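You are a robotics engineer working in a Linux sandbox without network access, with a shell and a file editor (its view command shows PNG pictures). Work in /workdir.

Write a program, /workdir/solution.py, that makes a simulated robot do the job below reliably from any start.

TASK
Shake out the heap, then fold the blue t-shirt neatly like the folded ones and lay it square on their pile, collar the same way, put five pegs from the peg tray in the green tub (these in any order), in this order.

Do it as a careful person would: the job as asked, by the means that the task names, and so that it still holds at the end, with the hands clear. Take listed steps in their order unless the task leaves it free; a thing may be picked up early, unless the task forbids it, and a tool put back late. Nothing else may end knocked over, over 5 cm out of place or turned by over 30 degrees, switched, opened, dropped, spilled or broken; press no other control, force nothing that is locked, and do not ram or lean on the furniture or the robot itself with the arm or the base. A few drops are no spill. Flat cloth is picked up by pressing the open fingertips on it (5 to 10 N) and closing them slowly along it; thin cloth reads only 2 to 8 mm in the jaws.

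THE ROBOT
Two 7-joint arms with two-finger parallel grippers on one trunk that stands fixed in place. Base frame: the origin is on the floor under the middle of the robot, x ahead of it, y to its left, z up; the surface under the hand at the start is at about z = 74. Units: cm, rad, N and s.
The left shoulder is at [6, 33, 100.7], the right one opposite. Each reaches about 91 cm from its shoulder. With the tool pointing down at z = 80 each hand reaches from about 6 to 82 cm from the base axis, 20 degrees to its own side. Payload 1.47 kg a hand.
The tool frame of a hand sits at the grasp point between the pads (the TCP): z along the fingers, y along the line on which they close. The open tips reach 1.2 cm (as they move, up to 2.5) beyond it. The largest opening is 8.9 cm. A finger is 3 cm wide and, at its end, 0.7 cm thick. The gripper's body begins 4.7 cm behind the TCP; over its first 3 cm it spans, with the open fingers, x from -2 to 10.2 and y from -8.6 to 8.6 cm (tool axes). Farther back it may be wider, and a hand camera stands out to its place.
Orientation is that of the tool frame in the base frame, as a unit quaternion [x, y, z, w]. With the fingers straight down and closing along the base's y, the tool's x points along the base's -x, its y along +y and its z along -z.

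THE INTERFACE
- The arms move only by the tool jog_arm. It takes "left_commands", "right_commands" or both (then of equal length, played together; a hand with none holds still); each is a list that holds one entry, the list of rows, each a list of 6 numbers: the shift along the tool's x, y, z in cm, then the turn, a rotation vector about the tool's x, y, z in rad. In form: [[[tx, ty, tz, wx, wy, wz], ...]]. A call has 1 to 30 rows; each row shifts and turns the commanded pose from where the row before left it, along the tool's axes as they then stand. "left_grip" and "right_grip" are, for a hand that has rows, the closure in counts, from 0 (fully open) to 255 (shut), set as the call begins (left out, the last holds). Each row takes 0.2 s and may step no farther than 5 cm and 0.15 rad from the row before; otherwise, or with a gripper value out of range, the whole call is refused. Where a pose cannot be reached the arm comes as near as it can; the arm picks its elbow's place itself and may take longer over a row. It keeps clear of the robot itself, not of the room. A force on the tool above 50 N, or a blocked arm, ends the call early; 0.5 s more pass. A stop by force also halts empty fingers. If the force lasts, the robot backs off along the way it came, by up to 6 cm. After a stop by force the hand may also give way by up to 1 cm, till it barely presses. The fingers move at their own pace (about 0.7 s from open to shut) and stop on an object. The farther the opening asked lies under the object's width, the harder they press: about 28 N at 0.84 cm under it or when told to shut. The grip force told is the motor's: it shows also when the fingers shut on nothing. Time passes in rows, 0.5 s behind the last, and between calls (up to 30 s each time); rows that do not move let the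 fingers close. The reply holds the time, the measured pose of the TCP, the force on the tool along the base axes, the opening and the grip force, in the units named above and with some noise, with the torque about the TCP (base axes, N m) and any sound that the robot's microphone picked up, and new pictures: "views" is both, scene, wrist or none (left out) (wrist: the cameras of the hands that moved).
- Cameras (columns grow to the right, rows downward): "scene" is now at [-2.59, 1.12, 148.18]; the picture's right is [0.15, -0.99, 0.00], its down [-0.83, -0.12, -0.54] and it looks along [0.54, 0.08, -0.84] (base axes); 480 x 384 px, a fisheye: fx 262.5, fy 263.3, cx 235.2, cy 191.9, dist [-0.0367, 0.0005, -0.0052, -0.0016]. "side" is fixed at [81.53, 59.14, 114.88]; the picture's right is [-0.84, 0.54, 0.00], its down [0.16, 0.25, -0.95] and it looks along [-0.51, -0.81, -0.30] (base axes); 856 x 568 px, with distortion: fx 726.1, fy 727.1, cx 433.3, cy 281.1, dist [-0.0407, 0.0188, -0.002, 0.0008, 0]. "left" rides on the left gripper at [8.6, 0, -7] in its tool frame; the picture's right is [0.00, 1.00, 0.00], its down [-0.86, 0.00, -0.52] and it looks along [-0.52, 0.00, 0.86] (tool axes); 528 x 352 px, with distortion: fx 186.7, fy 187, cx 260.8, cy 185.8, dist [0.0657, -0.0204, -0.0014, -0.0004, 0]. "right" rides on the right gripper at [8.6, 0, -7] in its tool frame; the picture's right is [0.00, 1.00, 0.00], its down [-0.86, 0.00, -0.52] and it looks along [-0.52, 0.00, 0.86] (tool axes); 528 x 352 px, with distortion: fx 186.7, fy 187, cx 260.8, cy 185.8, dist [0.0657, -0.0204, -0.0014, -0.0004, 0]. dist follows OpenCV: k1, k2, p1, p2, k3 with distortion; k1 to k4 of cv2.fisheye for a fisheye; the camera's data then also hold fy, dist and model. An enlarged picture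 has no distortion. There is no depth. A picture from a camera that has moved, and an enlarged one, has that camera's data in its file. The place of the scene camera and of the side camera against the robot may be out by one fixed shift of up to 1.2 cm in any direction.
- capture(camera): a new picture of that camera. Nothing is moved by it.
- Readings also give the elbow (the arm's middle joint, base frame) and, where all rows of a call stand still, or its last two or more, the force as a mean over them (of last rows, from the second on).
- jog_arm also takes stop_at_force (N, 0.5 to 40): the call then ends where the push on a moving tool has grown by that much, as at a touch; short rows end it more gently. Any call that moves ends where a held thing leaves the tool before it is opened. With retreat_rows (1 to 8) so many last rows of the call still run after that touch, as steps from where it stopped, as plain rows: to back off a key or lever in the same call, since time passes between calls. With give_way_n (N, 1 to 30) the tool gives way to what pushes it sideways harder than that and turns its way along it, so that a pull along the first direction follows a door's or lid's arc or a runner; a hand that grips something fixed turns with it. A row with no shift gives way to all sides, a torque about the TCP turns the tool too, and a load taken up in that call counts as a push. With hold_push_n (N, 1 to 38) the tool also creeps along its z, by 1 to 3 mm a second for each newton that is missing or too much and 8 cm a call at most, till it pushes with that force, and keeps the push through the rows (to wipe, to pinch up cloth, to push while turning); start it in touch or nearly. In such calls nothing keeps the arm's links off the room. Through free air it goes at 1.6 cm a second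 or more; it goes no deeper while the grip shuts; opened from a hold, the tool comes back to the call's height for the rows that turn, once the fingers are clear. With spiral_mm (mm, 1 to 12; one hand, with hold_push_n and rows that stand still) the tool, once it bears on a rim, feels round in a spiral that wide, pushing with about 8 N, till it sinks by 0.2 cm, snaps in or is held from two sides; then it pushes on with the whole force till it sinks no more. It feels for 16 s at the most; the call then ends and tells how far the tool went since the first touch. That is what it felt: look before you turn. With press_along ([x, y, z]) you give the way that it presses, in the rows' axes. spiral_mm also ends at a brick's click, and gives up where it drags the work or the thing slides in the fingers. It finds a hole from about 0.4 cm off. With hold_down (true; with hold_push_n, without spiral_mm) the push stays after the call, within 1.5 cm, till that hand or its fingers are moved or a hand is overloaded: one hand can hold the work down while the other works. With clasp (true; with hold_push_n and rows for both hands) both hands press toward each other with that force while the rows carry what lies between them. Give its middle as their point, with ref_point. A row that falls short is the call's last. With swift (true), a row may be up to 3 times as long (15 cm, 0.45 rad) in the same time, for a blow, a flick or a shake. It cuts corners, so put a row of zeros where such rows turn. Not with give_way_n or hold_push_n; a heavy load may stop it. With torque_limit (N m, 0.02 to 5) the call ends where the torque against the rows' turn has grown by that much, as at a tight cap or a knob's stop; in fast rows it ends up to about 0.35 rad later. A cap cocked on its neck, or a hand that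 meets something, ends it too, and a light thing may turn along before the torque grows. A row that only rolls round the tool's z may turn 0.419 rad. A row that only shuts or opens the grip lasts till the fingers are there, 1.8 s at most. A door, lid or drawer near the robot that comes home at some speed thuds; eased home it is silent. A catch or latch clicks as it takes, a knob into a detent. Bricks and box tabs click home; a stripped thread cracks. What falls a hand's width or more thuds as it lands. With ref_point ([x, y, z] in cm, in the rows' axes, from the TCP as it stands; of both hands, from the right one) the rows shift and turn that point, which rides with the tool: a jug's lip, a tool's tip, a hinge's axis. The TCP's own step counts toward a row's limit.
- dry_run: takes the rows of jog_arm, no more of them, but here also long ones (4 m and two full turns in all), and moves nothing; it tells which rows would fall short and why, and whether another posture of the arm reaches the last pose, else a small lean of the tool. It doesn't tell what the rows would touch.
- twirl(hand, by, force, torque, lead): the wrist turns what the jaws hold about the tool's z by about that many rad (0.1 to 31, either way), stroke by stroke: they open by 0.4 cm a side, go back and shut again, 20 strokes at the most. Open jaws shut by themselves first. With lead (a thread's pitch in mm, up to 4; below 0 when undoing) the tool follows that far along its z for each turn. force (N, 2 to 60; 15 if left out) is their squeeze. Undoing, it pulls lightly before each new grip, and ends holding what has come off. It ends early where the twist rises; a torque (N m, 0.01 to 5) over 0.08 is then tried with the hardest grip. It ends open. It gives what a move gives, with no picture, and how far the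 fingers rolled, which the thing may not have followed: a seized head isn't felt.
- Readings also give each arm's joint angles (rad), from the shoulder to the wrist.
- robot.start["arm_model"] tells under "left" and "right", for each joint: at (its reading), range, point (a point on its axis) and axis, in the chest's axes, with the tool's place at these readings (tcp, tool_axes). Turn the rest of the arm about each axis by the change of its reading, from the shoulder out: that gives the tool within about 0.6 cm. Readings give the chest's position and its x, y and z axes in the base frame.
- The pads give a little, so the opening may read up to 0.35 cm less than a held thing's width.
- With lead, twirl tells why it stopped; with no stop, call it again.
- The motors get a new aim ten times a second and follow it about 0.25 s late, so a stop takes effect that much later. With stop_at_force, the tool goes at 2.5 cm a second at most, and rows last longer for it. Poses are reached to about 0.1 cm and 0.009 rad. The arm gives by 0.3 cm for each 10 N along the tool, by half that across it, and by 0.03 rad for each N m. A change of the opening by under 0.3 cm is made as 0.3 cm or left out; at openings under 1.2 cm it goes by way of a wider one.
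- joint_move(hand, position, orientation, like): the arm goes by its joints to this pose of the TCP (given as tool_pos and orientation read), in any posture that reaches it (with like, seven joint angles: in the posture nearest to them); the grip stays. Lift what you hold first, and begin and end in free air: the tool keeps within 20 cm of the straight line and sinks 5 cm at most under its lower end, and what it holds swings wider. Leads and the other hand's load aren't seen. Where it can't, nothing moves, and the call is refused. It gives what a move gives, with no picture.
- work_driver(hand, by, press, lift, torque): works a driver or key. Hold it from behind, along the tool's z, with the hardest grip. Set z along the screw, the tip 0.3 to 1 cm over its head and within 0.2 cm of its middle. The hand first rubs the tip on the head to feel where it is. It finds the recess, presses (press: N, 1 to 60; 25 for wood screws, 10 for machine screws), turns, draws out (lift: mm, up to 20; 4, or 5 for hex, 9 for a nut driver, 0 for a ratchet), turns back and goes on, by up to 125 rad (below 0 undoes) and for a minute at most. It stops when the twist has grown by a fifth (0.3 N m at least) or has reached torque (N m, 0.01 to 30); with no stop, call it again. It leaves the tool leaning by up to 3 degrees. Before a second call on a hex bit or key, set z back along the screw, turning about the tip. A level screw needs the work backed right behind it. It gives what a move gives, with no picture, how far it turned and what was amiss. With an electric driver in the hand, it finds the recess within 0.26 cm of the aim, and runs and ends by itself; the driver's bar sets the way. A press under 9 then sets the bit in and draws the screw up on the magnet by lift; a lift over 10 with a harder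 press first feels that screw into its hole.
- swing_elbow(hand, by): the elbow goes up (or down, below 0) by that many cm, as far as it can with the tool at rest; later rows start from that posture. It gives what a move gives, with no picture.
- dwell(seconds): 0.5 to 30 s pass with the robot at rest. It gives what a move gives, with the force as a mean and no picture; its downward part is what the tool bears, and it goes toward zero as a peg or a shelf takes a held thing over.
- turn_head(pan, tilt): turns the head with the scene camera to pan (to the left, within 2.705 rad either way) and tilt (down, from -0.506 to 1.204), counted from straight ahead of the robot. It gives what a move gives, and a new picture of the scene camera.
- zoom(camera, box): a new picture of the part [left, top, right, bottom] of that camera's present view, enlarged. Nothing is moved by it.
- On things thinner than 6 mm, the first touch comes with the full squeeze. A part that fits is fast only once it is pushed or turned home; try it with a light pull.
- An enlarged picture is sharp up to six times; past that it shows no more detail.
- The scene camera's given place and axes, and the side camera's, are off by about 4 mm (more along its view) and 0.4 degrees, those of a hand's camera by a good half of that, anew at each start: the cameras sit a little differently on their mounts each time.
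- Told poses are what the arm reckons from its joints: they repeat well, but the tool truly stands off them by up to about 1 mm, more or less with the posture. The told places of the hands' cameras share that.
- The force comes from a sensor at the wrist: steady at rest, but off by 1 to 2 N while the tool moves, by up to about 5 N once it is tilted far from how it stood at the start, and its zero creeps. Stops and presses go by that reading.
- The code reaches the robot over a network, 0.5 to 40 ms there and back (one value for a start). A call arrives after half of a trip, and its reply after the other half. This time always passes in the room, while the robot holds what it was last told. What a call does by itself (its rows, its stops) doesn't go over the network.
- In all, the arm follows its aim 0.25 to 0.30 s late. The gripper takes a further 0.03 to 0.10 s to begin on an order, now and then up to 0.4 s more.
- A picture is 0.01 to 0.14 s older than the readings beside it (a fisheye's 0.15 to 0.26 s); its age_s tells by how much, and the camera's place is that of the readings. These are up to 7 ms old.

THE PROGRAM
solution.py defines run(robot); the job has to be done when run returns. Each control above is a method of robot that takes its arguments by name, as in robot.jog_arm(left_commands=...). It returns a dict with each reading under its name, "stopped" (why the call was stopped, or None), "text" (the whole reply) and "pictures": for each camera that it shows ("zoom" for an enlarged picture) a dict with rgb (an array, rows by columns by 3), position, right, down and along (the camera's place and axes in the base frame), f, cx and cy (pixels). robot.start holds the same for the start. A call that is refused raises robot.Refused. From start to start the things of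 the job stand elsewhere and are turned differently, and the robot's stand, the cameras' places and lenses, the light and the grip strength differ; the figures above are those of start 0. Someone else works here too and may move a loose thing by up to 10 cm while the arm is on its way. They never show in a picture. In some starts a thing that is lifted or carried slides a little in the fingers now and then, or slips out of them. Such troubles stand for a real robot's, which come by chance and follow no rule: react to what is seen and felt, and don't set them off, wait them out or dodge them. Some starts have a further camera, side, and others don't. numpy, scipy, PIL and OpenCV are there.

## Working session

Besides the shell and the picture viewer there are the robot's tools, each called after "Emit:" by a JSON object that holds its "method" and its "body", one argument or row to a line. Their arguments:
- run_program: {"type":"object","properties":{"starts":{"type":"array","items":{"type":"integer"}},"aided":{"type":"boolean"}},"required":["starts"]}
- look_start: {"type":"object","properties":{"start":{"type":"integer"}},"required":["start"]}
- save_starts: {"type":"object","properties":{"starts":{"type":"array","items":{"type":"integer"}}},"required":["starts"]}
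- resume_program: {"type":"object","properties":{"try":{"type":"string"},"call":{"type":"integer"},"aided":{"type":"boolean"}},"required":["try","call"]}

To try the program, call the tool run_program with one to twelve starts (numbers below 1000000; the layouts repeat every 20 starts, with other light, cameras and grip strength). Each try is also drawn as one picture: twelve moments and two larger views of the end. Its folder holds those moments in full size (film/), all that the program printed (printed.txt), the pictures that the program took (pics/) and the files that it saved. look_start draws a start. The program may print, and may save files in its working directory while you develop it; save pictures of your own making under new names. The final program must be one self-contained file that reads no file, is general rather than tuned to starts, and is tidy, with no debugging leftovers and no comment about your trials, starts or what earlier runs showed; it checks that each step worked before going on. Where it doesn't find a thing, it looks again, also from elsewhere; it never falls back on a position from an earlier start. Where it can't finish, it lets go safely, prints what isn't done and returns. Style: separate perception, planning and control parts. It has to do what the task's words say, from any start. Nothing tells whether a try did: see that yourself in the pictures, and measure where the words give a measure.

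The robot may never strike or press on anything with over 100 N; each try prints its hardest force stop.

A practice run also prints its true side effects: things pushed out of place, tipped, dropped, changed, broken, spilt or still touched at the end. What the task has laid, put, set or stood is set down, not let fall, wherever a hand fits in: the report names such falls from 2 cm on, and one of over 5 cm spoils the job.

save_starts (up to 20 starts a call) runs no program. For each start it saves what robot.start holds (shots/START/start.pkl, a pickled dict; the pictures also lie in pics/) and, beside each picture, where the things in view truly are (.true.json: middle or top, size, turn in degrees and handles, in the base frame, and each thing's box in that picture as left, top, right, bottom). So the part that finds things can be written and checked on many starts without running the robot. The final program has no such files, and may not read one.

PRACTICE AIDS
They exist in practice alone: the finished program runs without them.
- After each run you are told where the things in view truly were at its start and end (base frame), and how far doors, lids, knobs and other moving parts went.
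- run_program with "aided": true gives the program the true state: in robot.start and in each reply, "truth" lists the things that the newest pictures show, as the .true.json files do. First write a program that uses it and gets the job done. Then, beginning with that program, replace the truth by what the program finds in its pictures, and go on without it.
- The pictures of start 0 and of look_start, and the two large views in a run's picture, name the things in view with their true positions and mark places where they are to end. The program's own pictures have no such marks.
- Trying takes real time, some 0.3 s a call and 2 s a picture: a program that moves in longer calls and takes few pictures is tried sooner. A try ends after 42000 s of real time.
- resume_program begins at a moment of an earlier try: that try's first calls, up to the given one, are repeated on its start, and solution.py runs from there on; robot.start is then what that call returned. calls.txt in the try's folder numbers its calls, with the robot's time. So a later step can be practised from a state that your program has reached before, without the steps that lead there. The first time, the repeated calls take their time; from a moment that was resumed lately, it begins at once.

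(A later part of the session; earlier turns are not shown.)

```bash
cd /workdir && cat dev/src/d_plan.py
```

```text
# ---------------------------------------------------------------- planning

TIP = 2.5          # how far the nearly shut fingertips reach beyond the TCP
STRETCH = 61.5     # the longest distance from shoulder to wrist that is used
REACH = 84.0       # how far from its shoulder a hand can pinch on the table
SHELF = (57, 124)  # the hand's axis stays in front of this x or under this z
DROP = 65.5        # how far the neck hangs below a pinch at the hem
HANG = TABLE + DROP + 4
DOWN = np.diag([1.0, -1.0, -1.0])
SHOULDER = {hand: vec(6, 33 * side, 100.7) for hand, side in SIDE.items()}


def aim(xy, z, yaw=0.0, lean=0.0, tilt=0.0):
    """A goal for a hand: its fingertips' place, the bearing of its camera, its least lean and its sideways tilt."""
    return vec(xy[0], xy[1], z, yaw, lean, tilt)


PARK = {"left": aim((42, 48), 102), "right": aim((42, -32), 102)}


def lean_needed(hand, tip):
    """The least lean away from the shoulder with which the fingertips reach a point, clear of the shelves."""
    offset = tip - SHOULDER[hand]
    lean = np.linspace(-0.4, 2.2, 261)
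    out = norm(offset[:2]) - (24.7 + TIP) * np.sin(lean) - 7.6 * np.cos(lean)
    up = offset[2] + (24.7 + TIP) * np.cos(lean) - 7.6 * np.sin(lean)
    back = np.linspace(0, 30, 31)[:, None]
    x = tip[0] - back * np.sin(lean) * unit(offset[:2])[0]
    z = tip[2] + back * np.cos(lean)
    spare, headroom = STRETCH - np.hypot(out, up), np.maximum(SHELF[0] - x, SHELF[1] - z).min(0)
    return lean[np.argmax(100 * np.minimum(spare, 0) + np.minimum(headroom, 0))]


def tool_pose(hand, goal):
    """The TCP's position and axes for an aim."""
    tip, (yaw, lean, tilt) = goal[:3], goal[3:]
    outward = unit((tip - SHOULDER[hand])[:2])
    upright = turn([0, 0, yaw]) @ turn([tilt, 0, 0]) @ DOWN
    lean = max(lean, lean_needed(hand, tip) - min(np.arcsin(upright[:2, 2] @ outward), 0))
    axes = turn(lean * vec(outward[1], -outward[0], 0)) @ upright
    return tip - TIP * axes[:, 2], axes


def solve_arm(hand, model, chest, goal):
    """Joint angles for an aim, near the posture with the elbow up and the wrist unwound."""
    position, axes = tool_pose(hand, goal)
    towards = bearing(goal[:2] - SHOULDER[hand][:2])
    angles = vec(0, -0.2, 0, 1.8, 0, 1.5, SIDE[hand] * (goal[3] - towards))
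    for _ in range(60):
        spin, shift, joints = np.eye(3), np.array(chest, float), []
        for point, axis, change in zip(np.array(model["point"]), np.array(model["axis"]), angles - model["at"]):
            joints.append((spin @ point + shift, spin @ axis))
            own = turn(unit(axis) * change)
            shift, spin = shift + spin @ (point - own @ point), spin @ own
        tcp = spin @ model["tcp"] + shift
        error = np.r_[(position - tcp) / 30, rotvec(axes @ (spin @ np.transpose(model["tool_axes"])).T)]
        jacobian = np.array([np.r_[np.cross(axis, tcp - point) / 30, axis] for point, axis in joints]).T
        step = jacobian.T @ np.linalg.solve(jacobian @ jacobian.T + 0.003 * np.eye(6), error)
        angles = np.clip(angles + step * min(1, 0.3 / (np.abs(step).max() + 1e-9)), *np.transpose(model["range"]))
    return angles


def closure(opening):
    return int(np.interp(opening, [0, 4.0, 4.75, 5.4, 8.87], [245, 140, 120, 100, 0])) if opening else 255


def abreast(frame, u, half, z, angle=0.0):
    """Aims for both hands, to either side of a frame's axis and turned inward by an angle."""
    return {hand: aim(frame.at(u, side * half), z, frame.yaw - side * angle) for hand, side in SIDE.items()}


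def along_edge(frame, places, v, z, lag=0.0):
    """Aims for both hands at their places along a frame's u. The right wrist may lag behind in a turn to the right."""
    return {hand: aim(frame.at(u, v), z, frame.yaw + lag * (hand == "right")) for hand, u in places.items()}


class Pinch:
    """Open fingertips set astride an edge of the cloth: level, with the outer one a little lower."""

    def __init__(self, hand, point, outward, yaw=None, opening=4.7, lean=0.0, z=TABLE + 0.2):
        self.hand, self.point, self.outward, self.opening = hand, point, outward, opening
        self.radius = norm(point - SHOULDER[hand][:2])
        towards = bearing(point - SHOULDER[hand][:2])
        wanted = towards if yaw is None else yaw
        twist = wanted + wrap(bearing(outward) - QUARTER - wanted, np.pi) - towards
        self.lean = max(lean, lean_needed(hand, vec(*point, z)))
        free = max(np.arcsin(0.08 / max(self.lean, 0.08)), 0.15)
        half_turns = np.round(twist / np.pi) if self.lean < 0.3 else 0
        twist = np.clip(half_turns * np.pi + np.clip(wrap(twist, np.pi), -free, free), -2.85, 2.85)
        self.aim = aim(point, z, towards + twist, lean)
        for _ in range(3):
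            closing = tool_pose(hand, self.aim)[1][:, 1]
            self.aim[5] += np.arcsin(closing[2]) + 0.07 * np.clip(2 * closing[:2] @ outward, -1, 1)

    @property
    def approach(self):
        """The aim from which the hand comes down; a hand that leans under the other arm comes from its own side."""
        return self.aim + vec(*22 * self.aim[4] * unit(SHOULDER[self.hand][:2] - self.point), 15 - 4 * self.aim[4], 0, 0, 0)

    def possible(self, room):
        fingers = Box(self.point, self.aim[3], (3, self.opening + 1.4))
        return self.radius <= REACH and room.clearance(resample(fingers.corners(), 1)).min() > 0.8


def pinch_near(hand, cloth, room, spot, outward, inset, within=5.0, **options):
    """A pinch at a spot of the cloth's edge or else at the nearest one where the fingers have room, or None."""
    gaps = distances(cloth.points, spot)
    order = np.argsort(gaps)[:np.sum(gaps < within)]
    for point, normal in [(spot, outward)] + list(zip(cloth.points[order], cloth.outward[order])):
        pinch = Pinch(hand, point - inset * normal, normal, **options)
        if pinch.possible(room):
            return pinch
    return None


def pinch_tip(cloth, room, merits, lean=0.0):
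    """A pinch at a pointed part of the cloth. The merits tell by hand how welcome each point of the outline is."""
    hands = list(merits)
    merit = np.array([merits[hand] + 6 * cloth.bend + 17 * cloth.broad_bend for hand in hands])
    for which, i in zip(*np.unravel_index(np.argsort(-merit, axis=None)[:np.isfinite(merit).sum()], merit.shape)):
        outward = cloth.pointing(cloth.points[i])
        pinch = Pinch(hands[which], cloth.points[i] - 1.8 * outward, outward, opening=5.4, lean=lean)
        if pinch.possible(room):
            return pinch
    raise Trouble("no part of the shirt can be reached")


def pinch_farthest(hands, cloth, room, place):
    """A pinch at the tip that lies farthest from a place, by the nearest of these hands."""
    return pinch_tip(cloth, room, {hand: 2 * distances(cloth.points, place) - 0.02 * distances(cloth.points, SHOULDER[hand][:2])
                                   for hand in hands})


def pinch_lowest(cloth, room, held):
    """A pinch at the tip that hung lowest, by the hand on its side."""
    x, y = (cloth.points - held).T
    return pinch_tip(cloth, room, {hand: np.where((side * y >= 0) & (x < -9), -x, -np.inf) for hand, side in SIDE.items()})


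def pinch_beside(cloth, room, held, keeper, taker):
    """A pinch at the tip that hung on the side of the hand that keeps a corner of the hem."""
    x, y = (cloth.points - held).T
    merit = np.where(x < -9, 0.5 * SIDE[keeper] * y - x - 7 * cloth.broad_bend, -np.inf)
    return pinch_tip(cloth, room, {taker: merit}, lean=0.45 * (taker != keeper))


def pinch_hem(corners, cloth, room):
    """Pinches at both corners of a hem that points to the robot or to its right, or None."""
    across = unit(corners["left"] - corners["right"])
    outward = leftward(across)
    pinches = [pinch_near(hand, cloth, room, corners[hand], unit(outward + side * across), 1.3, 3.5,
                          yaw=bearing(-outward) - side * 1.5 * QUARTER) for hand, side in SIDE.items()]
    return pinches if all(pinches) else None


def pinch_shoulder(hand, side, frame, cloth, room, **options):
    """A pinch as far out on the top edge of a sleeve as the fingers have room."""
    u, v = frame.local(cloth.points).T
    fit = (u > 8) & (u < 22) & (side * v > 15) & (cloth.outward @ frame.u < 0.1)
    for i in np.argsort(np.where(fit, 0.25 * u - side * v, np.inf))[:fit.sum()]:
        pinch = Pinch(hand, cloth.points[i] - 0.7 * cloth.outward[i], cloth.outward[i], **options)
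        if pinch.possible(room):
            return pinch
    raise Trouble("a sleeve can't be reached")


def pinch_side(hand, side, frame, cloth, room, places, **options):
    """A pinch on a side edge, at the first of these u at which the fingers have room."""
    for u in places:
        v = side * (cloth.reach(frame, 1, side, u) - 0.9)
        if side * v > 8:
            pinch = Pinch(hand, frame.at(u, v), side * frame.v, **options)
            if pinch.possible(room):
                return pinch
    raise Trouble("an edge of the shirt can't be reached")


def plan_middle(room):
    """A frame at the table's edge, midway between the linen tray and the things to the right."""
    return Frame((room.edge, np.clip(np.mean(room.free_strip()), -5, 20)), 0)


def plan_lane(room):
    """Where to lay the shirt out: its collar near, and with room for the fingers to its right."""
    u, v = np.transpose([(9, 26), (13, 29), (18, 29), (23, 28), (28, 27), (36, 27)])

    def cost(lane):
        right = min(box.gap(lane.at(u, -v)).min() for box in (room.peg_tray, room.tub))
        body, sleeve = (room.tray.gap(lane.at(u, reach)).min() for reach in (24.5, v))
        return np.maximum([4 - right, 1.5 - body, 2 - sleeve], 0) ** 2 @ [1, 1, 0.05] + 0.1 * abs(lane.origin[1] - 6)

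    return min((Frame((max(room.edge + 4.5, 29), y), 0) for y in np.arange(-8, 24, 0.5)), key=cost)


def plan_slide(room, frame):
    """By how much the shirt has to go to the right, to be in reach and clear of the linen tray."""
    right, left = room.free_strip()
    return frame.at(15, 0)[1] - max(min(6, left - 36), right + 17)


def has_room(room, body):
    """Whether a shirt that lies there leaves the fingers room to fold it."""
    places = body.at(*np.transpose([(0, 0), (12, -27), (18, -28), (24, -27), (33, -24), (10, 23.5), (35, 23.5)]))
    return bool(np.all(room.clearance(places) > [0.7, 0.8, 0.8, 0.8, 3.2, 0, 0]))


def plan_tray_strokes(room, limit):
    """How the linen tray goes to the left of a y, where both hands reach it, and turns a quarter to the left.

    Each stroke is a grip on a long rim (its u and its side) and the frames that the tray passes. The tray trails
    behind the grip, which can't bear much twist, and its corners keep off the wall.
    """
    home, turned = room.tray, QUARTER + room.tray.yaw - room.pile.yaw
    x, y = home.origin
    slanted, across = Frame((65.5, y - 8.7), 1.0), Frame((54.5, limit + 21.5), turned)
    return [((-14, -1), [home, Frame((min(x - 1.5, 45), y - 5.3), 0), slanted]),
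            ((0, 1), [slanted, Frame((57.5, 0.6 * slanted.origin[1] + 0.4 * across.origin[1]), 1.3), across]),
            ((0, -1), [across, Frame((max(room.edge + 18, 44.5), across.origin[1]), turned)])]


def between(frames, count=5):
    """Frames at small steps along a way, without the first."""
    ends = [vec(*frame.origin, frame.yaw) for frame in frames]
    return [Frame(step[:2], step[2]) for one, other in zip(ends, ends[1:]) for step in np.linspace(one, other, count + 1)[1:]]


def on_rim(frame, width, grip, z):
    """The left hand's aim at a long rim of the linen tray, tilted away from the pile."""
    u, side = grip
    return {"left": aim(frame.at(u, side * (width / 2 - 0.05 + 0.18 * (z - TABLE - 0.55))), z, frame.yaw, 0, -0.18 * side)}


class Flap:
    """A part of the shirt that both hands turn over a line, while the rest of the shirt keeps its outline.

    The line and that outline are given in the shirt's frame. The line has its u toward the flap.
    """

    def __init__(self, shirt, line, span, short, rest=None):
        self.shirt, self.rest, self.line, self.span = shirt, rest, line, span
        self.places, self.attitudes, self.further = {}, {}, dict.fromkeys(SIDE, -short)

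    @property
    def crease(self):
        return Frame(self.shirt.at(*self.line.origin), self.shirt.yaw + self.line.yaw)

    def hold(self, hand, point, yaw, lean=0.0):
        """Notes where and how a hand has the flap while that lies out flat."""
        self.places[hand], self.attitudes[hand] = self.crease.local(point), (yaw, lean)

    def slacken(self, by):
        """Brings the hands nearer to each other along the crease."""
        middle = np.mean(list(self.places.values()), 0)[1]
        for place in self.places.values():
            place[1] -= np.sign(place[1] - middle) * by / 2

    def aims(self, swing, height):
        """The hands at a swing from 1 (the flap out flat) to -1 (over), and at a share of the flap's width up.

        Each turns with its piece of cloth. A leaning hand, which passes under the other arm, keeps low and turns early.
        """
        aims = {}
        for hand, (radius, v) in self.places.items():
            yaw, lean = self.attitudes[hand]
            point = self.crease.at(radius * swing + min(swing, 0) * self.further[hand], v)
            turned, rise = (max(2 * swing - 1, -1), min(radius, 16)) if lean else (swing, radius)
            twist = wrap(yaw - self.crease.yaw - QUARTER, np.pi)
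            if abs(twist) > 1.1:
                twist = SIDE[hand] * (twist * SIDE[hand] % np.pi)
            yaw += (twist if turned > 0 else np.clip(twist, -0.95, 0.95)) * turned - twist
            lean *= np.clip((norm(point - SHOULDER[hand][:2]) - 36) / 22, 0, 1)
            aims[hand] = aim(point, TABLE + 0.9 + height * rise + 1.3 * (swing < 0), yaw, lean)
        return aims

    def overshoot(self, cloth):
        """How far the cloth still reaches beyond the crease on each hand's side, or None if that can't be seen."""
        along = np.arange(*self.span, 2.0)
        beyond = np.array([cloth.reach(self.crease, 0, 1, v) for v in along])
        seen = beyond > -8
        log('   beyond', beyond)  #DEV
        if seen.sum() < 3:
            return None
        ends = {hand: np.clip(place[1], *self.span) for hand, place in self.places.items()}
        return {hand: np.average(beyond[seen], weights=np.exp(-(2.4 * (along[seen] - end) / np.ptp(along)) ** 2))
                for hand, end in ends.items()}
```

```bash
cd /workdir && cat dev/src/e_ctl.py
```

```text
# ----------------------------------------------------------------- control

class Arms:
    """Moves the hands by aims for their fingertips, and takes pictures."""

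    def __init__(self, robot):
        self.robot, self.state = robot, robot.start
        self.aims = {hand: aim(self.tip(hand), self.tip(hand)[2]) for hand in SIDE}
        self.holding = set()
        self.view, self.mount_error = None, np.zeros(6)
        self.calls = 0; self.reply = robot.start  #DEV

    def call(self, name, **arguments):
        reply = getattr(self.robot, name)(**arguments)
        self.calls += 1; self.reply = reply  #DEV
        if reply.get('stopped') and 'stop_at_force' not in arguments: log('   STOPPED', name, reply['stopped'])  #DEV
        if "left_tool_pos" in reply:
            self.state = reply
        return reply

    def note(self, tag):  #DEV
        r = self.state  #DEV
        log(f"[{self.calls} {r['clock']}s {time.time() - _T0:.0f}] {tag} L", self.tip('left'), r['left_opening'], vec(*r['left_force']), 'R', self.tip('right'), r['right_opening'], vec(*r['right_force']), 'j1j3', vec(*r['left_joint angles'])[[0, 2]], vec(*r['right_joint angles'])[[0, 2]])  #DEV
        t = self.truth()  #DEV
        if t: log('      hem', t['own_corners'][:2], 'slv', t['own_corners'][2:], 'neck', t['neck'], 'open', t['lies_open'], 'top', t['top_z'])  #DEV
    def truth(self, name='blue t-shirt'):  #DEV
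        return next((t for t in self.reply.get('truth', []) if t['name'] == name), None)  #DEV
    def pose(self, hand):
        return vec(*self.state[hand + "_tool_pos"]), Rotation.from_quat(self.state[hand + "_orientation"]).as_matrix()

    def tip(self, hand):
        position, axes = self.pose(hand)
        return position + TIP * axes[:, 2]

    def span(self):
        return norm(self.tip("left") - self.tip("right"))

    def opening(self, hand):
        return self.state[hand + "_opening"]

    def tension(self):
        """How hard the hands pull on each other, both together."""
        across = unit(self.tip("left") - self.tip("right"))
        return float((vec(*self.state["right_force"]) - vec(*self.state["left_force"])) @ across)

    def links(self):
        """Both arms as thick rods: their ends and their radius."""
        rods = []
        for hand in SIDE:
            position, axes = self.pose(hand)
            elbow, flange = vec(*self.state[hand + "_elbow"]), position - 24.7 * axes[:, 2]
            wrist = flange - 7.6 * unit(np.cross(axes[:, 2], np.cross(flange - elbow, axes[:, 2])))
            rods += [(SHOULDER[hand], elbow, 8), (elbow, wrist, 8), (flange, position - 8 * axes[:, 2], 6),
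                     (position - 8 * axes[:, 2], position + TIP * axes[:, 2], 3.5),
                     (position - 7 * axes[:, 2], position + axes @ vec(9, 0, -7), 3.5)]
        return rods

    def shifted(self, hand, xy=(0, 0), z=0.0):
        return self.aims[hand] + vec(*xy, z, 0, 0, 0)

    def lift(self, hands):
        """Raises these hands above all that stands on the table."""
        low = {hand: self.shifted(hand, z=TABLE + 14 - self.aims[hand][2]) for hand in hands
               if self.tip(hand)[2] < TABLE + 12}
        if low:
            self.move(low)

    def take_posture(self, goals):
        """Brings empty hands to their aims by the joints, which also sets the elbows up again."""
        self.lift(goals)
        waiting = sorted(goals, key=lambda hand: SIDE[hand] * (self.aims[hand][1] - goals[hand][1]))
        for hand in waiting * 2:
            if hand in waiting and self._joint_move(hand, goals[hand]):
                waiting.remove(hand)
        if waiting:
            self.move({hand: goals[hand] for hand in waiting})

    def _joint_move(self, hand, goal):
        position, axes = tool_pose(hand, goal)
        like = solve_arm(hand, self.robot.start["arm_model"][hand], self.state["chest position"], goal)
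        try:
            reply = self.call("joint_move", hand=hand, position=position.tolist(), like=like.tolist(),
                              orientation=Rotation.from_matrix(axes).as_quat().tolist())
        except self.robot.Refused as e:  #DEV
            log('   REFUSED', hand, goal, e); return False  #DEV
        except self.robot.Refused:
            return False
        if norm(self.tip(hand) - goal[:3]) > 2:
            self.aims[hand][:3] = self.tip(hand)
            raise Trouble("an arm was stopped on its way: " + str(reply["stopped"]))
        if np.abs(like - reply[hand + '_joint angles']).max() > 1: log('   POSTURE', hand, goal, like, reply[hand + '_joint angles'])  #DEV
        self.aims[hand] = goal.copy()
        return True

    def park(self, hands=SIDE):
        """Puts empty hands aside, out of the head's view of the table."""
        self.take_posture({hand: PARK[hand] for hand in hands if norm(self.tip(hand) - PARK[hand][:3]) > 1})

    def _path(self, waypoints, hands, step, twist):
        """Row by row: the leg of the way, and for each moving hand its position, its axes and its aim."""
        now = {hand: np.r_[self.tip(hand), self.aims[hand][3:]] for hand in hands}
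        slack = {hand: rotvec(self.pose(hand)[1] @ tool_pose(hand, now[hand])[1].T) for hand in hands}
        rows = [{hand: self.pose(hand) + (now[hand],) for hand in hands}]
        for leg, waypoint in enumerate(waypoints):
            goal = {hand: waypoint.get(hand, now[hand]) for hand in hands}
            count = max(1, int(np.ceil(max(norm((goal[hand] - now[hand])[:3]) for hand in hands) / step)),
                        int(max(abs(goal[hand][3] - now[hand][3]) for hand in hands) / 0.8))
            for share in np.arange(1, count + 1) / count:
                start, end = rows[-1], {}
                for hand in hands:
                    target = now[hand] + (goal[hand] - now[hand]) * share
                    axes = turn(slack[hand] * (1 - share)) @ tool_pose(hand, target)[1]
                    end[hand] = target[:3] - TIP * axes[:, 2], rotvec(start[hand][1].T @ axes), target
                parts = max(max(norm(end[hand][1]), norm(end[hand][0] - start[hand][0]) / 35) for hand in hands)
                for part in np.linspace(0, 1, 1 + max(1, int(np.ceil(parts / twist))))[1:]:
                    rows.append({hand: (start[hand][0] + (end[hand][0] - start[hand][0]) * part,
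                                        start[hand][1] @ turn(end[hand][1] * part), end[hand][2]) for hand in hands})
                    rows[-1]["leg"] = leg
            now, slack = goal, {hand: np.zeros(3) for hand in hands}
        return rows[1:]

    def move(self, *waypoints, step=4.5, jaws=None, **options):
        """Goes through the waypoints, each a dict of aims by hand. False where a touch that was asked for ends it."""
        hands = [hand for hand in SIDE if any(hand in waypoint for waypoint in waypoints)]
        for hand, opening in (jaws or {}).items():
            options[hand + "_grip"] = closure(opening)
        for _ in range(4):
            row = self._play(self._path(waypoints, hands, step, 0.4 if options.get("swift") else 0.135), hands, options)
            if row is None:
                return True
            if self.state["stopped"]:
                if "stop_at_force" in options:
                    return False
                if "blocked" not in self.state["stopped"]:
                    raise Trouble("a hand was stopped on its way: " + self.state["stopped"])
            waypoints = waypoints[row["leg"]:]
            self._ease(hands)
        raise Trouble("a place was out of reach")

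    def _ease(self, hands):
        """Draws arms that can't go on back a little, and raises elbows that have sunk."""
        self.call("jog_arm", **{hand + "_commands": [[[0, 0, -0.7, 0, 0, 0]] * 2] for hand in hands})
        for hand in hands:
            if abs(self.state[hand + "_joint angles"][2]) > 0.6:
                with suppress(self.robot.Refused):
                    self.call("swing_elbow", hand=hand, by=15)

    def _play(self, rows, hands, options):
        """Sends the rows. If they end early, gives the one at which that happened."""
        for first in range(0, len(rows), 30):
            batch, arguments = rows[first:first + 30], dict(options)
            for hand in hands:
                poses = [self.pose(hand)] + [row[hand][:2] for row in batch]
                steps = [np.r_[axes.T @ (there - here), rotvec(axes.T @ next_axes)]
                         for (here, axes), (there, next_axes) in zip(poses, poses[1:])]
                if first and len(steps) < 30 and not options.get("swift"):
                    steps = [steps[0] / 2] * 2 + steps[1:]
                most = vec(14.9, 0.44) if options.get("swift") else vec(4.99, 0.149)
                steps = [step / max(1, norm(step[:3]) / most[0], norm(step[3:]) / most[1]) for step in steps]
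                arguments[hand + "_commands"] = [[step.tolist() for step in steps]]
            stopped = self.call("jog_arm", **arguments)["stopped"]
            off = [max(norm(self.pose(hand)[0] - row[hand][0]) for hand in hands) for row in batch]
            ended = bool(stopped) or off[-1] > 1.5
            row = batch[np.argmin(off)] if ended else batch[-1]
            self.aims.update({hand: row[hand][2] for hand in hands})
            if ended:
                if not stopped: log('   SHORT', [(hand, batch[-1][hand][2], self.tip(hand), self.state[hand + '_joint angles']) for hand in hands], [l for l in self.state['text'].split('\n') if 'row' in l])  #DEV
                return row
        return None

    def nudge(self, shifts, rest=2, **options):
        """Shifts hands without turning them, by the rows given in base axes, and lets them come to rest."""
        for hand, rows in shifts.items():
            options[hand + "_commands"] = [[[*(self.pose(hand)[1].T @ row), 0, 0, 0] for row in rows] + [[0] * 6] * rest]
        stopped = self.call("jog_arm", **options)["stopped"]
        for hand in shifts:
            self.aims[hand] = np.r_[self.tip(hand), self.aims[hand][3:]]
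        if stopped:
            raise Trouble("a hand was stopped on its way: " + stopped)

    def still(self, hands, rows=1, jaws=None, **options):
        """Rows without motion, to work the jaws or to press."""
        for hand in hands:
            options[hand + "_commands"] = [[[0] * 6] * rows]
            if jaws is not None:
                options[hand + "_grip"] = closure(jaws)
        self.call("jog_arm", **options)

    def pinch(self, pinches, push=7):
        """Presses the fingertips on the cloth and shuts them along it; a hand that gets nothing tries further in."""
        log('   pinch', [(p.hand, p.aim[:2], np.degrees(p.aim[3]), p.lean, p.aim[5]) for p in pinches])  #DEV
        self.take_posture({pinch.hand: pinch.approach for pinch in pinches})
        for inset in (0, 0.8, 2.4):
            near = {pinch.hand: pinch.aim + vec(*-inset * pinch.outward, 1.2 + 1.6 * np.sin(pinch.lean), 0, 0, 0)
                    for pinch in pinches}
            self.move({hand: goal + vec(0, 0, 4, 0, 0, 0) for hand, goal in near.items()}, near,
                      jaws={pinch.hand: pinch.opening for pinch in pinches})
            down = unit(-sum(self.pose(hand)[1][2] for hand in near)).tolist()
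            self.still(near, 6, hold_push_n=push, press_along=down)
            self.still(near, 6, jaws=0, hold_push_n=push, press_along=down)
            self.note('shut')  #DEV
            self.holding |= {hand for hand in near if self.opening(hand) > 0.1}
            pinches = [pinch for pinch in pinches if pinch.hand not in self.holding]
            if not pinches:
                return
            log('   MISS', [p.hand for p in pinches])  #DEV
            self.still([pinch.hand for pinch in pinches], jaws=2)
        raise Trouble("the fingers did not get hold of the cloth")

    def release(self, hands, away=None, opening=2.4):
        """Opens the jaws and slides them off the cloth."""
        hands = list(hands)
        self.still(hands, jaws=opening)
        self.holding -= set(hands)
        if away is not None:
            self.move({hand: self.shifted(hand, away[hand], 0.5) for hand in hands}, step=1.5)

    def tighten(self, enough, stride, widest=80):
        """Moves the hands apart until the cloth between them pulls that much harder."""
        across = unit(self.tip("left") - self.tip("right"))
        self.still(SIDE, 3)
        slack, pull = self.tension(), 0.0
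        while pull < enough and self.span() < widest:
            step = np.interp(pull, [0.2 * enough, 0.7 * enough], [stride, 1.2])
            self.nudge({hand: [side * across * step / 2] for hand, side in SIDE.items()})
            pull = self.tension() - slack
            log('   span', self.span(), 'pull', pull, 'slack', slack)  #DEV

    def shake(self, stroke, times):
        """Swings the holding hands to and fro, fast."""
        rows = [stroke, -stroke] * times
        self.nudge({hand: rows for hand in self.holding}, 3, swift=True)

    def look(self):
        self.view = Picture(self.call("turn_head", pan=0.15, tilt=0.8)["pictures"]["scene"])

    def capture(self, hand):
        return Picture(self.call("capture", camera=hand)["pictures"][hand])

    def zoom(self, points):
        """An enlarged picture from the head that holds these points of the table."""
        pixels, size = self.view.project(at_height(np.array(points, float), TABLE)), self.view.rgb.shape[1::-1]
        box = np.r_[np.clip(pixels.min(0), 0, size), np.clip(pixels.max(0), 0, size)]
        reply = self.call("zoom", camera="scene", box=[int(side) for side in box])
        return Picture(reply["pictures"]["zoom"], self.mount_error)
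```

```bash
cd /workdir && sed -n 1,330p dev/src/f_job.py
```

```text
# --------------------------------------------------------------------- job

PEGS = 5
FRONT_CONTRAST = 0.02
CREASE_ALLOWANCE = vec(1.0, -0.4)  # the creases are set this much farther apart than the pile is long and wide
OVERHANG = 2.2                     # how far the shirt may reach beyond the pile
LAST_ATTEMPT = 1200                # the latest time at which the shirt is begun anew, in s


class Job:
    """The steps of the task."""

    def __init__(self, robot):
        self.arms = Arms(robot)
        self.room, self.stacked = None, False
        self.strokes = []  # those by which the linen tray has left its place

    @property
    def middle(self):
        return plan_middle(self.room)

    # looking

    def search(self, hand, find, name):
        """Looks for a thing with the head, then with a hand's camera from several places."""
        side = SIDE[hand]
        thing = find(self.arms.zoom(Box((48, side * 42), 0, (52, 70)).corners()))
        for spot in ((48, side * 36), (66, side * 33), (48, 5), (68, side * 5)):
            if not thing:
                self.arms.take_posture({hand: aim(spot, 106)})
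                thing = find(self.arms.capture(hand))
        if not thing:
            raise Trouble(name + " can't be found")
        return thing

    def home_in(self, hand, find, name, guess, z, ahead=0.0, tolerance=2.5):
        """Brings a hand over a thing and finds it with that hand's camera, until it is where it was expected."""
        for _ in range(6):
            goal = {hand: aim(guess.at(ahead, 0), z, guess.yaw)}
            if hand in self.arms.holding or norm(self.arms.tip(hand)[:2] - guess.origin) < 12:
                self.arms.lift(goal)
                self.arms.move(goal)
            else:
                self.arms.take_posture(goal)
            picture = self.arms.capture(hand)
            thing = find(picture, window(guess.origin, norm(guess.size) / 2 + 11))
            if thing and norm(thing.origin - guess.origin) < tolerance and abs(wrap(thing.yaw - guess.yaw, np.pi)) < 0.3:
                return thing, picture
            guess = thing or self.search(hand, lambda picture: find(picture, WHOLE_TABLE), name)
        raise Trouble(name + " can't be made out")

    def see_pile(self, guess, top, right=-np.inf):
        """The pile and its tray, as far as they lie to the left of a y."""
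        self.arms.still(["left"], jaws=8)
        find = lambda picture, box: find_pile(picture, top - 0.3, (*box[:2], max(box[2], right), box[3]))
        pile, picture = self.home_in("left", find, "the pile", guess, top + 27, ahead=6)
        return pile, find_linen_tray(picture, pile)

    def see(self, z=TABLE + 0.6, wide=False):
        """The loose shirt as it lies now."""
        half = 62 if wide else 39
        picture = self.arms.zoom([self.middle.at(-6, half), self.middle.at(-6, -half), self.middle.at(72, 0)])
        return Cloth(picture, self.room, self.arms.links(), z)

    def survey(self):
        """Finds the things on the table with the hands' cameras and sets the head's camera right by them."""
        arms = self.arms
        arms.park()
        arms.look()
        pile = self.search("left", lambda picture: find_pile(picture, TABLE + 3), "the pile")
        arms.take_posture({"left": aim(pile.origin, TABLE + 22)})
        arms.move({"left": aim(pile.origin, TABLE + 13)}, jaws={"left": 0})
        arms.move({"left": aim(pile.origin, TABLE + 1)}, stop_at_force=3)
        top = arms.tip("left")[2]
        arms.move({"left": aim(pile.origin, TABLE + 16)})
        pile, tray = self.see_pile(pile, top)
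        seen = find_pile(arms.zoom(Box(pile.origin, 0, (52, 48)).corners()), top - 0.3, window(pile.origin, 28))
        shift = outline_shift(arms.view, seen.outline, pile.outline) if seen else np.zeros(2)
        anchors = [(vec(*pile.at(8, 4) + shift, top), vec(*pile.at(8, 4), top))] if seen else []

        row = Box.around(np.vstack([peg.corners() for peg in self.search("right", find_pegs, "the pegs")]))
        arms.take_posture({"right": aim(row.origin + [1, 3], TABLE + 22)})
        picture = arms.capture("right")
        pegs = find_pegs(picture, window(row.origin, 24), 0.1) or self.search("right", find_pegs, "the pegs")
        peg_tray = find_peg_tray(picture, pegs)
        tub = self.search("right", find_tub, "the tub")
        tub = self.home_in("right", find_tub, "the tub", tub, TABLE + 20, tolerance=4)[0]
        arms.park(["right"])
        seen = find_pegs(arms.zoom(Box(peg_tray.origin, 0, (30, 34)).corners()), window(peg_tray.origin, 18), 0.1)
        if len(seen) == len(pegs):
            anchors.append([vec(*np.mean([peg.origin for peg in some], 0), PEG_LEVEL) for some in (seen, pegs)])
        if anchors:
            arms.mount_error = find_mount_error(arms.view, *np.array(anchors).transpose(1, 0, 2))
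        arms.park()
        edge = find_table_edge(arms.zoom(Box((25, 8), 0, (30, 44)).corners()), 8)
        self.room = Room(edge, pile, top, tray, peg_tray, tub)
        log('survey edge', edge, 'top', top, 'pile', pile, 'tray', tray, 'pegs', peg_tray, 'tub', tub, 'middle', self.middle, 'lane', plan_lane(self.room))  #DEV
        log('   anchors', [a - b for a, b in anchors], arms.mount_error[:3], np.degrees(arms.mount_error[3:]))  #DEV

    # shaking out

    def trail(self, hand):
        """Shakes the shirt from one hand and draws it out on the table, so that what hung lowest lies nearest."""
        arms, side = self.arms, SIDE[hand]
        start = Frame((self.room.edge, min(self.middle.origin[1], 5) if hand == "left" else self.middle.origin[1]), 0)
        at = lambda frame, u, v, z: {hand: aim(frame.at(u, side * v), TABLE + z)}
        arms.move({hand: arms.shifted(hand, z=10)}, at(self.middle, 22, 4, 50), at(self.middle, 19, 4, 78))
        arms.shake(vec(0, 0, 11), 3)
        arms.note('hang')  #DEV
        arms.move(at(start, 9, 1, 77), at(self.middle, 28, 7, 50), at(self.middle, 48, 11, 33),
                  at(self.middle, 55, 13, 20), step=4)

    def pinch_anywhere(self):
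        """A pinch at a tip of the shirt or, if it has been put there, on top of the pile."""
        room = self.room
        try:
            cloth = self.see(wide=True)
            return pinch_farthest(SIDE, cloth, room, cloth.middle + [3, 0])
        except Trouble:
            if not self.strokes:
                raise
        return Pinch("left", room.pile.at(-8, 0), room.pile.v, opening=6.5, z=room.top + 2)

    def take_ends(self):
        """Picks the heap up and gets the right hand on a corner of the hem, and the left on the end farthest from it."""
        arms = self.arms
        first = self.pinch_anywhere()
        arms.pinch([first])
        self.trail(first.hand)
        arms.move({first.hand: arms.shifted(first.hand, z=-15)})
        held = arms.tip(first.hand)[:2]
        arms.release([first.hand])
        arms.park()
        arms.note('trailed')  #DEV
        arms.pinch([pinch_farthest(["right"], self.see(), self.room, held)])
        self.trail("right")
        arms.note('trailed')  #DEV
        arms.pinch([pinch_farthest(["left"], self.see(), self.room, arms.tip("right")[:2])])

    def shake_open(self, offset=(0, 0)):
        """Holds the shirt up taut, shakes it and lays it down away from the robot, without letting go."""
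        arms, frame = self.arms, Frame(self.middle.origin + offset, 0)
        half = np.clip(arms.span() / 2 - 2, 12, 21)
        arms.move({hand: arms.shifted(hand, z=6) for hand in SIDE}, abreast(frame, 22, half, TABLE + 40),
                  abreast(frame, 19, half, HANG))
        arms.tighten(2.4, 4)
        half = arms.span() / 2 - 0.9
        arms.move(abreast(frame, 19, half, HANG))
        arms.shake(vec(9, 0, 6), 2)
        arms.note('two-hand hang')  #DEV
        arms.move(abreast(frame, 8, half, HANG), abreast(frame, 8, half, HANG - 10), abreast(frame, 34, half, TABLE + 33),
                  abreast(frame, 51, min(half, 24), TABLE + 13), abreast(frame, 54, min(half, 21), TABLE + 5), step=4)
        arms.note('laid')  #DEV

    def take_second_corner(self, cloth, held, keeper):
        """With one hand on a corner of the hem, the other reaches under that arm for the second one."""
        arms, taker = self.arms, OTHER[keeper]
        spot = pinch_beside(cloth, self.room, held, keeper, taker).point
        arms.move({keeper: aim(held + [-12, 35 * SIDE[keeper]], TABLE + 28)}, step=3.5)
        arms.release([taker])
        arms.park([taker])
        arms.note('raised')  #DEV
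        cloth = self.see()
        arms.pinch([pinch_tip(cloth, self.room, {taker: -0.5 * distances(cloth.points, spot) - 9 * cloth.broad_bend}, 0.45)])

    def take_hem(self):
        """Shakes the shirt open and regrasps it, round by round, until the hands have the corners of its hem.

        The keeper is the hand that has one of them already. Held by both sleeves, the shirt shows the whole hem.
        """
        arms, keeper, offset = self.arms, "right", np.zeros(2)
        for _ in range(5):
            if time.time() - _T0 > 5800: raise Trouble('DEV front end took too long')  #DEV
            self.shake_open(offset)
            cloth, held = self.see(), (arms.tip("left") + arms.tip("right"))[:2] / 2
            corners = find_hem(cloth, held)
            pinches = corners and pinch_hem(corners, cloth, self.room)
            log('   next', 'HEM' if pinches else 'hem out of reach' if corners else 'lowest' if not keeper else 'sleeve' if hung_by_sleeve(cloth, held, OTHER[keeper]) else 'second corner')  #DEV
            if pinches:
                arms.release(SIDE)
                return arms.pinch(pinches)
            if corners and not offset.any():
                offset = np.clip(self.middle.at(19, 0) - np.mean(list(corners.values()), 0), [-4, -8], [4, 8])
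                continue
            if keeper and not hung_by_sleeve(cloth, held, OTHER[keeper]):
                return self.take_second_corner(cloth, held, keeper)
            pinch = pinch_beside(cloth, self.room, held, keeper, keeper) if keeper else pinch_lowest(cloth, self.room, held)
            keeper, offset = None if keeper else pinch.hand, np.zeros(2)
            arms.release([pinch.hand])
            arms.pinch([pinch])
        raise Trouble("the shirt's hem did not come out")

    def hang_by_hem(self, lane):
        """Lifts the shirt by its hem, pulls that straight and shakes it. Gives half the distance between the hands."""
        arms, foot = self.arms, Frame((self.room.edge, lane.origin[1]), 0)
        now = wrap(bearing(arms.tip("left") - arms.tip("right")) - QUARTER)
        half, centre = np.clip(arms.span() / 2 - 1, 17, 20.5), (arms.tip("left") + arms.tip("right"))[:2] / 2
        arms.move({hand: arms.shifted(hand, z=7) for hand in SIDE},
                  abreast(Frame((centre + foot.at(22, 0)) / 2, now / 2), 0, half, TABLE + 26, QUARTER),
                  abreast(foot, 22, half, TABLE + 45, QUARTER), abreast(foot, 20, half, HANG, QUARTER))
        arms.tighten(3.6, 1.6, widest=50)
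        half = arms.span() / 2 - 0.25
        arms.move(abreast(foot, 20, half, HANG, QUARTER))
        arms.shake(vec(9, 0, 7), 2)
        arms.note('hem hang')  #DEV
        return half

    def lay_out(self, lane, half):
        """Lays the upper part of the shirt, held by its hem, along the lane."""
        end = min(53, 85 - lane.origin[0])
        self.arms.move(abreast(lane, 1, half, HANG, QUARTER), abreast(lane, 2, half, HANG - 6, QUARTER),
                       abreast(lane, end, half, TABLE + 14, 1.05), step=3.5)
        self.arms.note('hem lay')  #DEV

    def front_is_up(self, body):
        contrast = scoop_contrast(self.arms.zoom(Box(body.at(6, 0), 0, (26, 30)).corners()), body)
        t = self.arms.truth(); front = t and t['own_corners'][0][1] < t['own_corners'][1][1]; log('   FACING', f'{contrast:.4f}', 'truth front', front)  #DEV
        if t: return front  #DEV
        return contrast > FRONT_CONTRAST

    def change_hands(self, lane, half):
        """Turns the hanging shirt round: lays its hem down sideways and takes each corner with the other hand."""
        arms, foot = self.arms, Frame((self.room.edge, lane.origin[1]), 0)
        end = Frame((self.room.edge + 5.5 + half, max(self.room.free_strip()[0] + 8, -7)), -QUARTER)
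        arms.move(abreast(foot, 43, half, TABLE + 31, QUARTER), abreast(foot, 24, half, HANG - 6, QUARTER))
        arms.move(abreast(Frame(end.at(-20, -3), -0.3), 0, half, TABLE + 52, QUARTER),
                  abreast(Frame(end.at(-26, -1), -0.9), 0, half, TABLE + 37, QUARTER),
                  abreast(end, -28, half, TABLE + 25, QUARTER), abreast(end, -8, half, TABLE + 8, 1.0),
                  abreast(end, -3, half, TABLE + 3, 0.8), abreast(end, 0, half, TABLE + 2.4, 0.8), step=3.5)
        arms.note('sideways')  #DEV
        arms.release(SIDE, dict.fromkeys(SIDE, 2 * end.u))
        arms.park()
        cloth = self.see()
        corners = {hand: cloth.tip(end.u - side * end.v, end.at(1.5, -side * (half + 0.5)), 6) for hand, side in SIDE.items()}
        pinches = all(corner is not None for corner in corners.values()) and pinch_hem(corners, cloth, self.room)
        if not pinches:
            raise Trouble("the hem's corners can't be reached")
        arms.pinch(pinches)

    def spread(self):
        """Shakes the heap out and lays the shirt on its front, still held by its hem. Gives its frame."""
        wanted = lane = plan_lane(self.room)
        self.take_ends()
        self.take_hem()
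        failures, corrected = 0, False
        for _ in range(8):
            if time.time() - _T0 > 7200: raise Trouble('DEV front end took too long')  #DEV
            half = self.hang_by_hem(lane)
            if failures == 2 or not 19 < half < 24.5:
                log('   not the hem, half', half)  #DEV
                self.take_hem()
                failures = 0
                continue
            self.lay_out(lane, half)
            body = find_body(self.see(), lane)
            if body is None:
                failures += 1
                lane = Frame(wanted.at(2 * (failures % 2), 0), 0)
            elif self.front_is_up(body):
                self.change_hands(lane, half)
            elif has_room(self.room, body) or corrected and body.origin[0] > self.room.edge - 0.5:
                return body
            else:
                miss = (wanted.origin - body.origin) * [1, 0.8]
                lane, corrected = Frame(lane.origin + np.clip(miss, [0, -5], [4, 5]), 0), True
                log('   no room, lane', lane)  #DEV
        raise Trouble("the shirt did not come to lie flat")

    # folding

    def follow(self, flap, within=2.0):
        """Looks where the shirt has slid to while the hands have a flap. Gives its outline, unless the arms hide it."""
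        with suppress(Trouble):
            cloth = self.see(TABLE + 1)
            if flap.rest is not None:
                flap.shirt = track(cloth, flap.shirt, flap.rest, within)
            return cloth

    def turn_over(self, flap, corrections=5):
        """Carries a raised flap over, draws it on until the crease is in its place, and lets it go."""
        arms = self.arms
        arms.move(flap.aims(0, 0.85), flap.aims(-0.55, 0.5), flap.aims(-1, 0.12), step=2.4)
        for _ in range(corrections):
            cloth = self.follow(flap)
            beyond = cloth and flap.overshoot(cloth)
            log('   overshoot', beyond, 'further', flap.further, 'tension', arms.tension())  #DEV
            if not beyond or max(beyond.values()) < 0.45 and min(beyond.values()) > -1:
                break
            again = bool(min(beyond.values()) < -1)
            for hand, error in beyond.items():
                flap.further[hand] += np.clip(1.7 * error, -8, 8) - 2 * again if again else np.clip(1.7 * error, -0.5, 8)
            if max(flap.further.values()) > 7:
                raise Trouble("a crease does not come to its place")
            flap.slacken(np.clip(0.2 * (arms.tension() - 3), 0, 1))
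            arms.move(*[flap.aims(-0.3, 0.6), flap.aims(0.15, 0.85), flap.aims(-0.55, 0.5)] * again,
                      flap.aims(-1, 0.12), step=2)
        arms.move(flap.aims(-1, 0), step=1.5)
        arms.release(SIDE, dict.fromkeys(SIDE, -2.2 * flap.crease.u), 2.2)
        arms.park()

    def fold_across(self, body, length):
        """Folds the hem, which the hands hold, back to the shoulders."""
        arms, flap = self.arms, Flap(body, Frame((length, 0), 0), (-19, 19), 8)
        for hand, side in SIDE.items():
            flap.hold(hand, body.at(DROP, body.local(arms.tip(hand)[:2])[1]), body.yaw - side * 1.05)
        flap.slacken(1.1)
        arms.move(flap.aims(0.4, 0.65), step=2.5)
        self.turn_over(flap)
        arms.note('crossed')  #DEV
        return flap.shirt

    def see_folded(self, guess, across):
        """The shirt that is folded to its length: its outline, its frame and that length."""
        cloth = self.see(TABLE + 1)
        frame = find_folded(cloth, guess, across)
        length = np.nanmedian([cloth.reach(frame, 0, 1, v) for v in np.linspace(*across, 7)])
        log('   folded', frame, 'length', length, [cloth.reach(frame, 0, 1, v) for v in (20, 12, 0, -12, -20)], 'left', [cloth.reach(frame, 1, 1, u) for u in range(4, 36, 5)], 'right', [cloth.reach(frame, 1, -1, u) for u in range(4, 36, 5)])  #DEV
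        if not abs(length - self.room.pile.size[0] - 1.3) < 3:
            raise Trouble("the shirt is not folded to its length")
        return cloth, frame, length

    def draw_sleeve_out(self, flap, hand):
        """Draws a pinched sleeve outward until the shirt begins to follow."""
        arms, before = self.arms, flap.crease
        outward = unit(before.u + 0.25 * flap.shirt.u)
        arms.move({hand: arms.shifted(hand, z=3.5), OTHER[hand]: arms.shifted(OTHER[hand], z=0.6)})
        level = flap.shirt.local(arms.tip(hand)[:2])[0]
        start = flap.shirt.at(level, 0)
        for _ in range(4):
            goal = arms.shifted(hand, 2 * outward)
```

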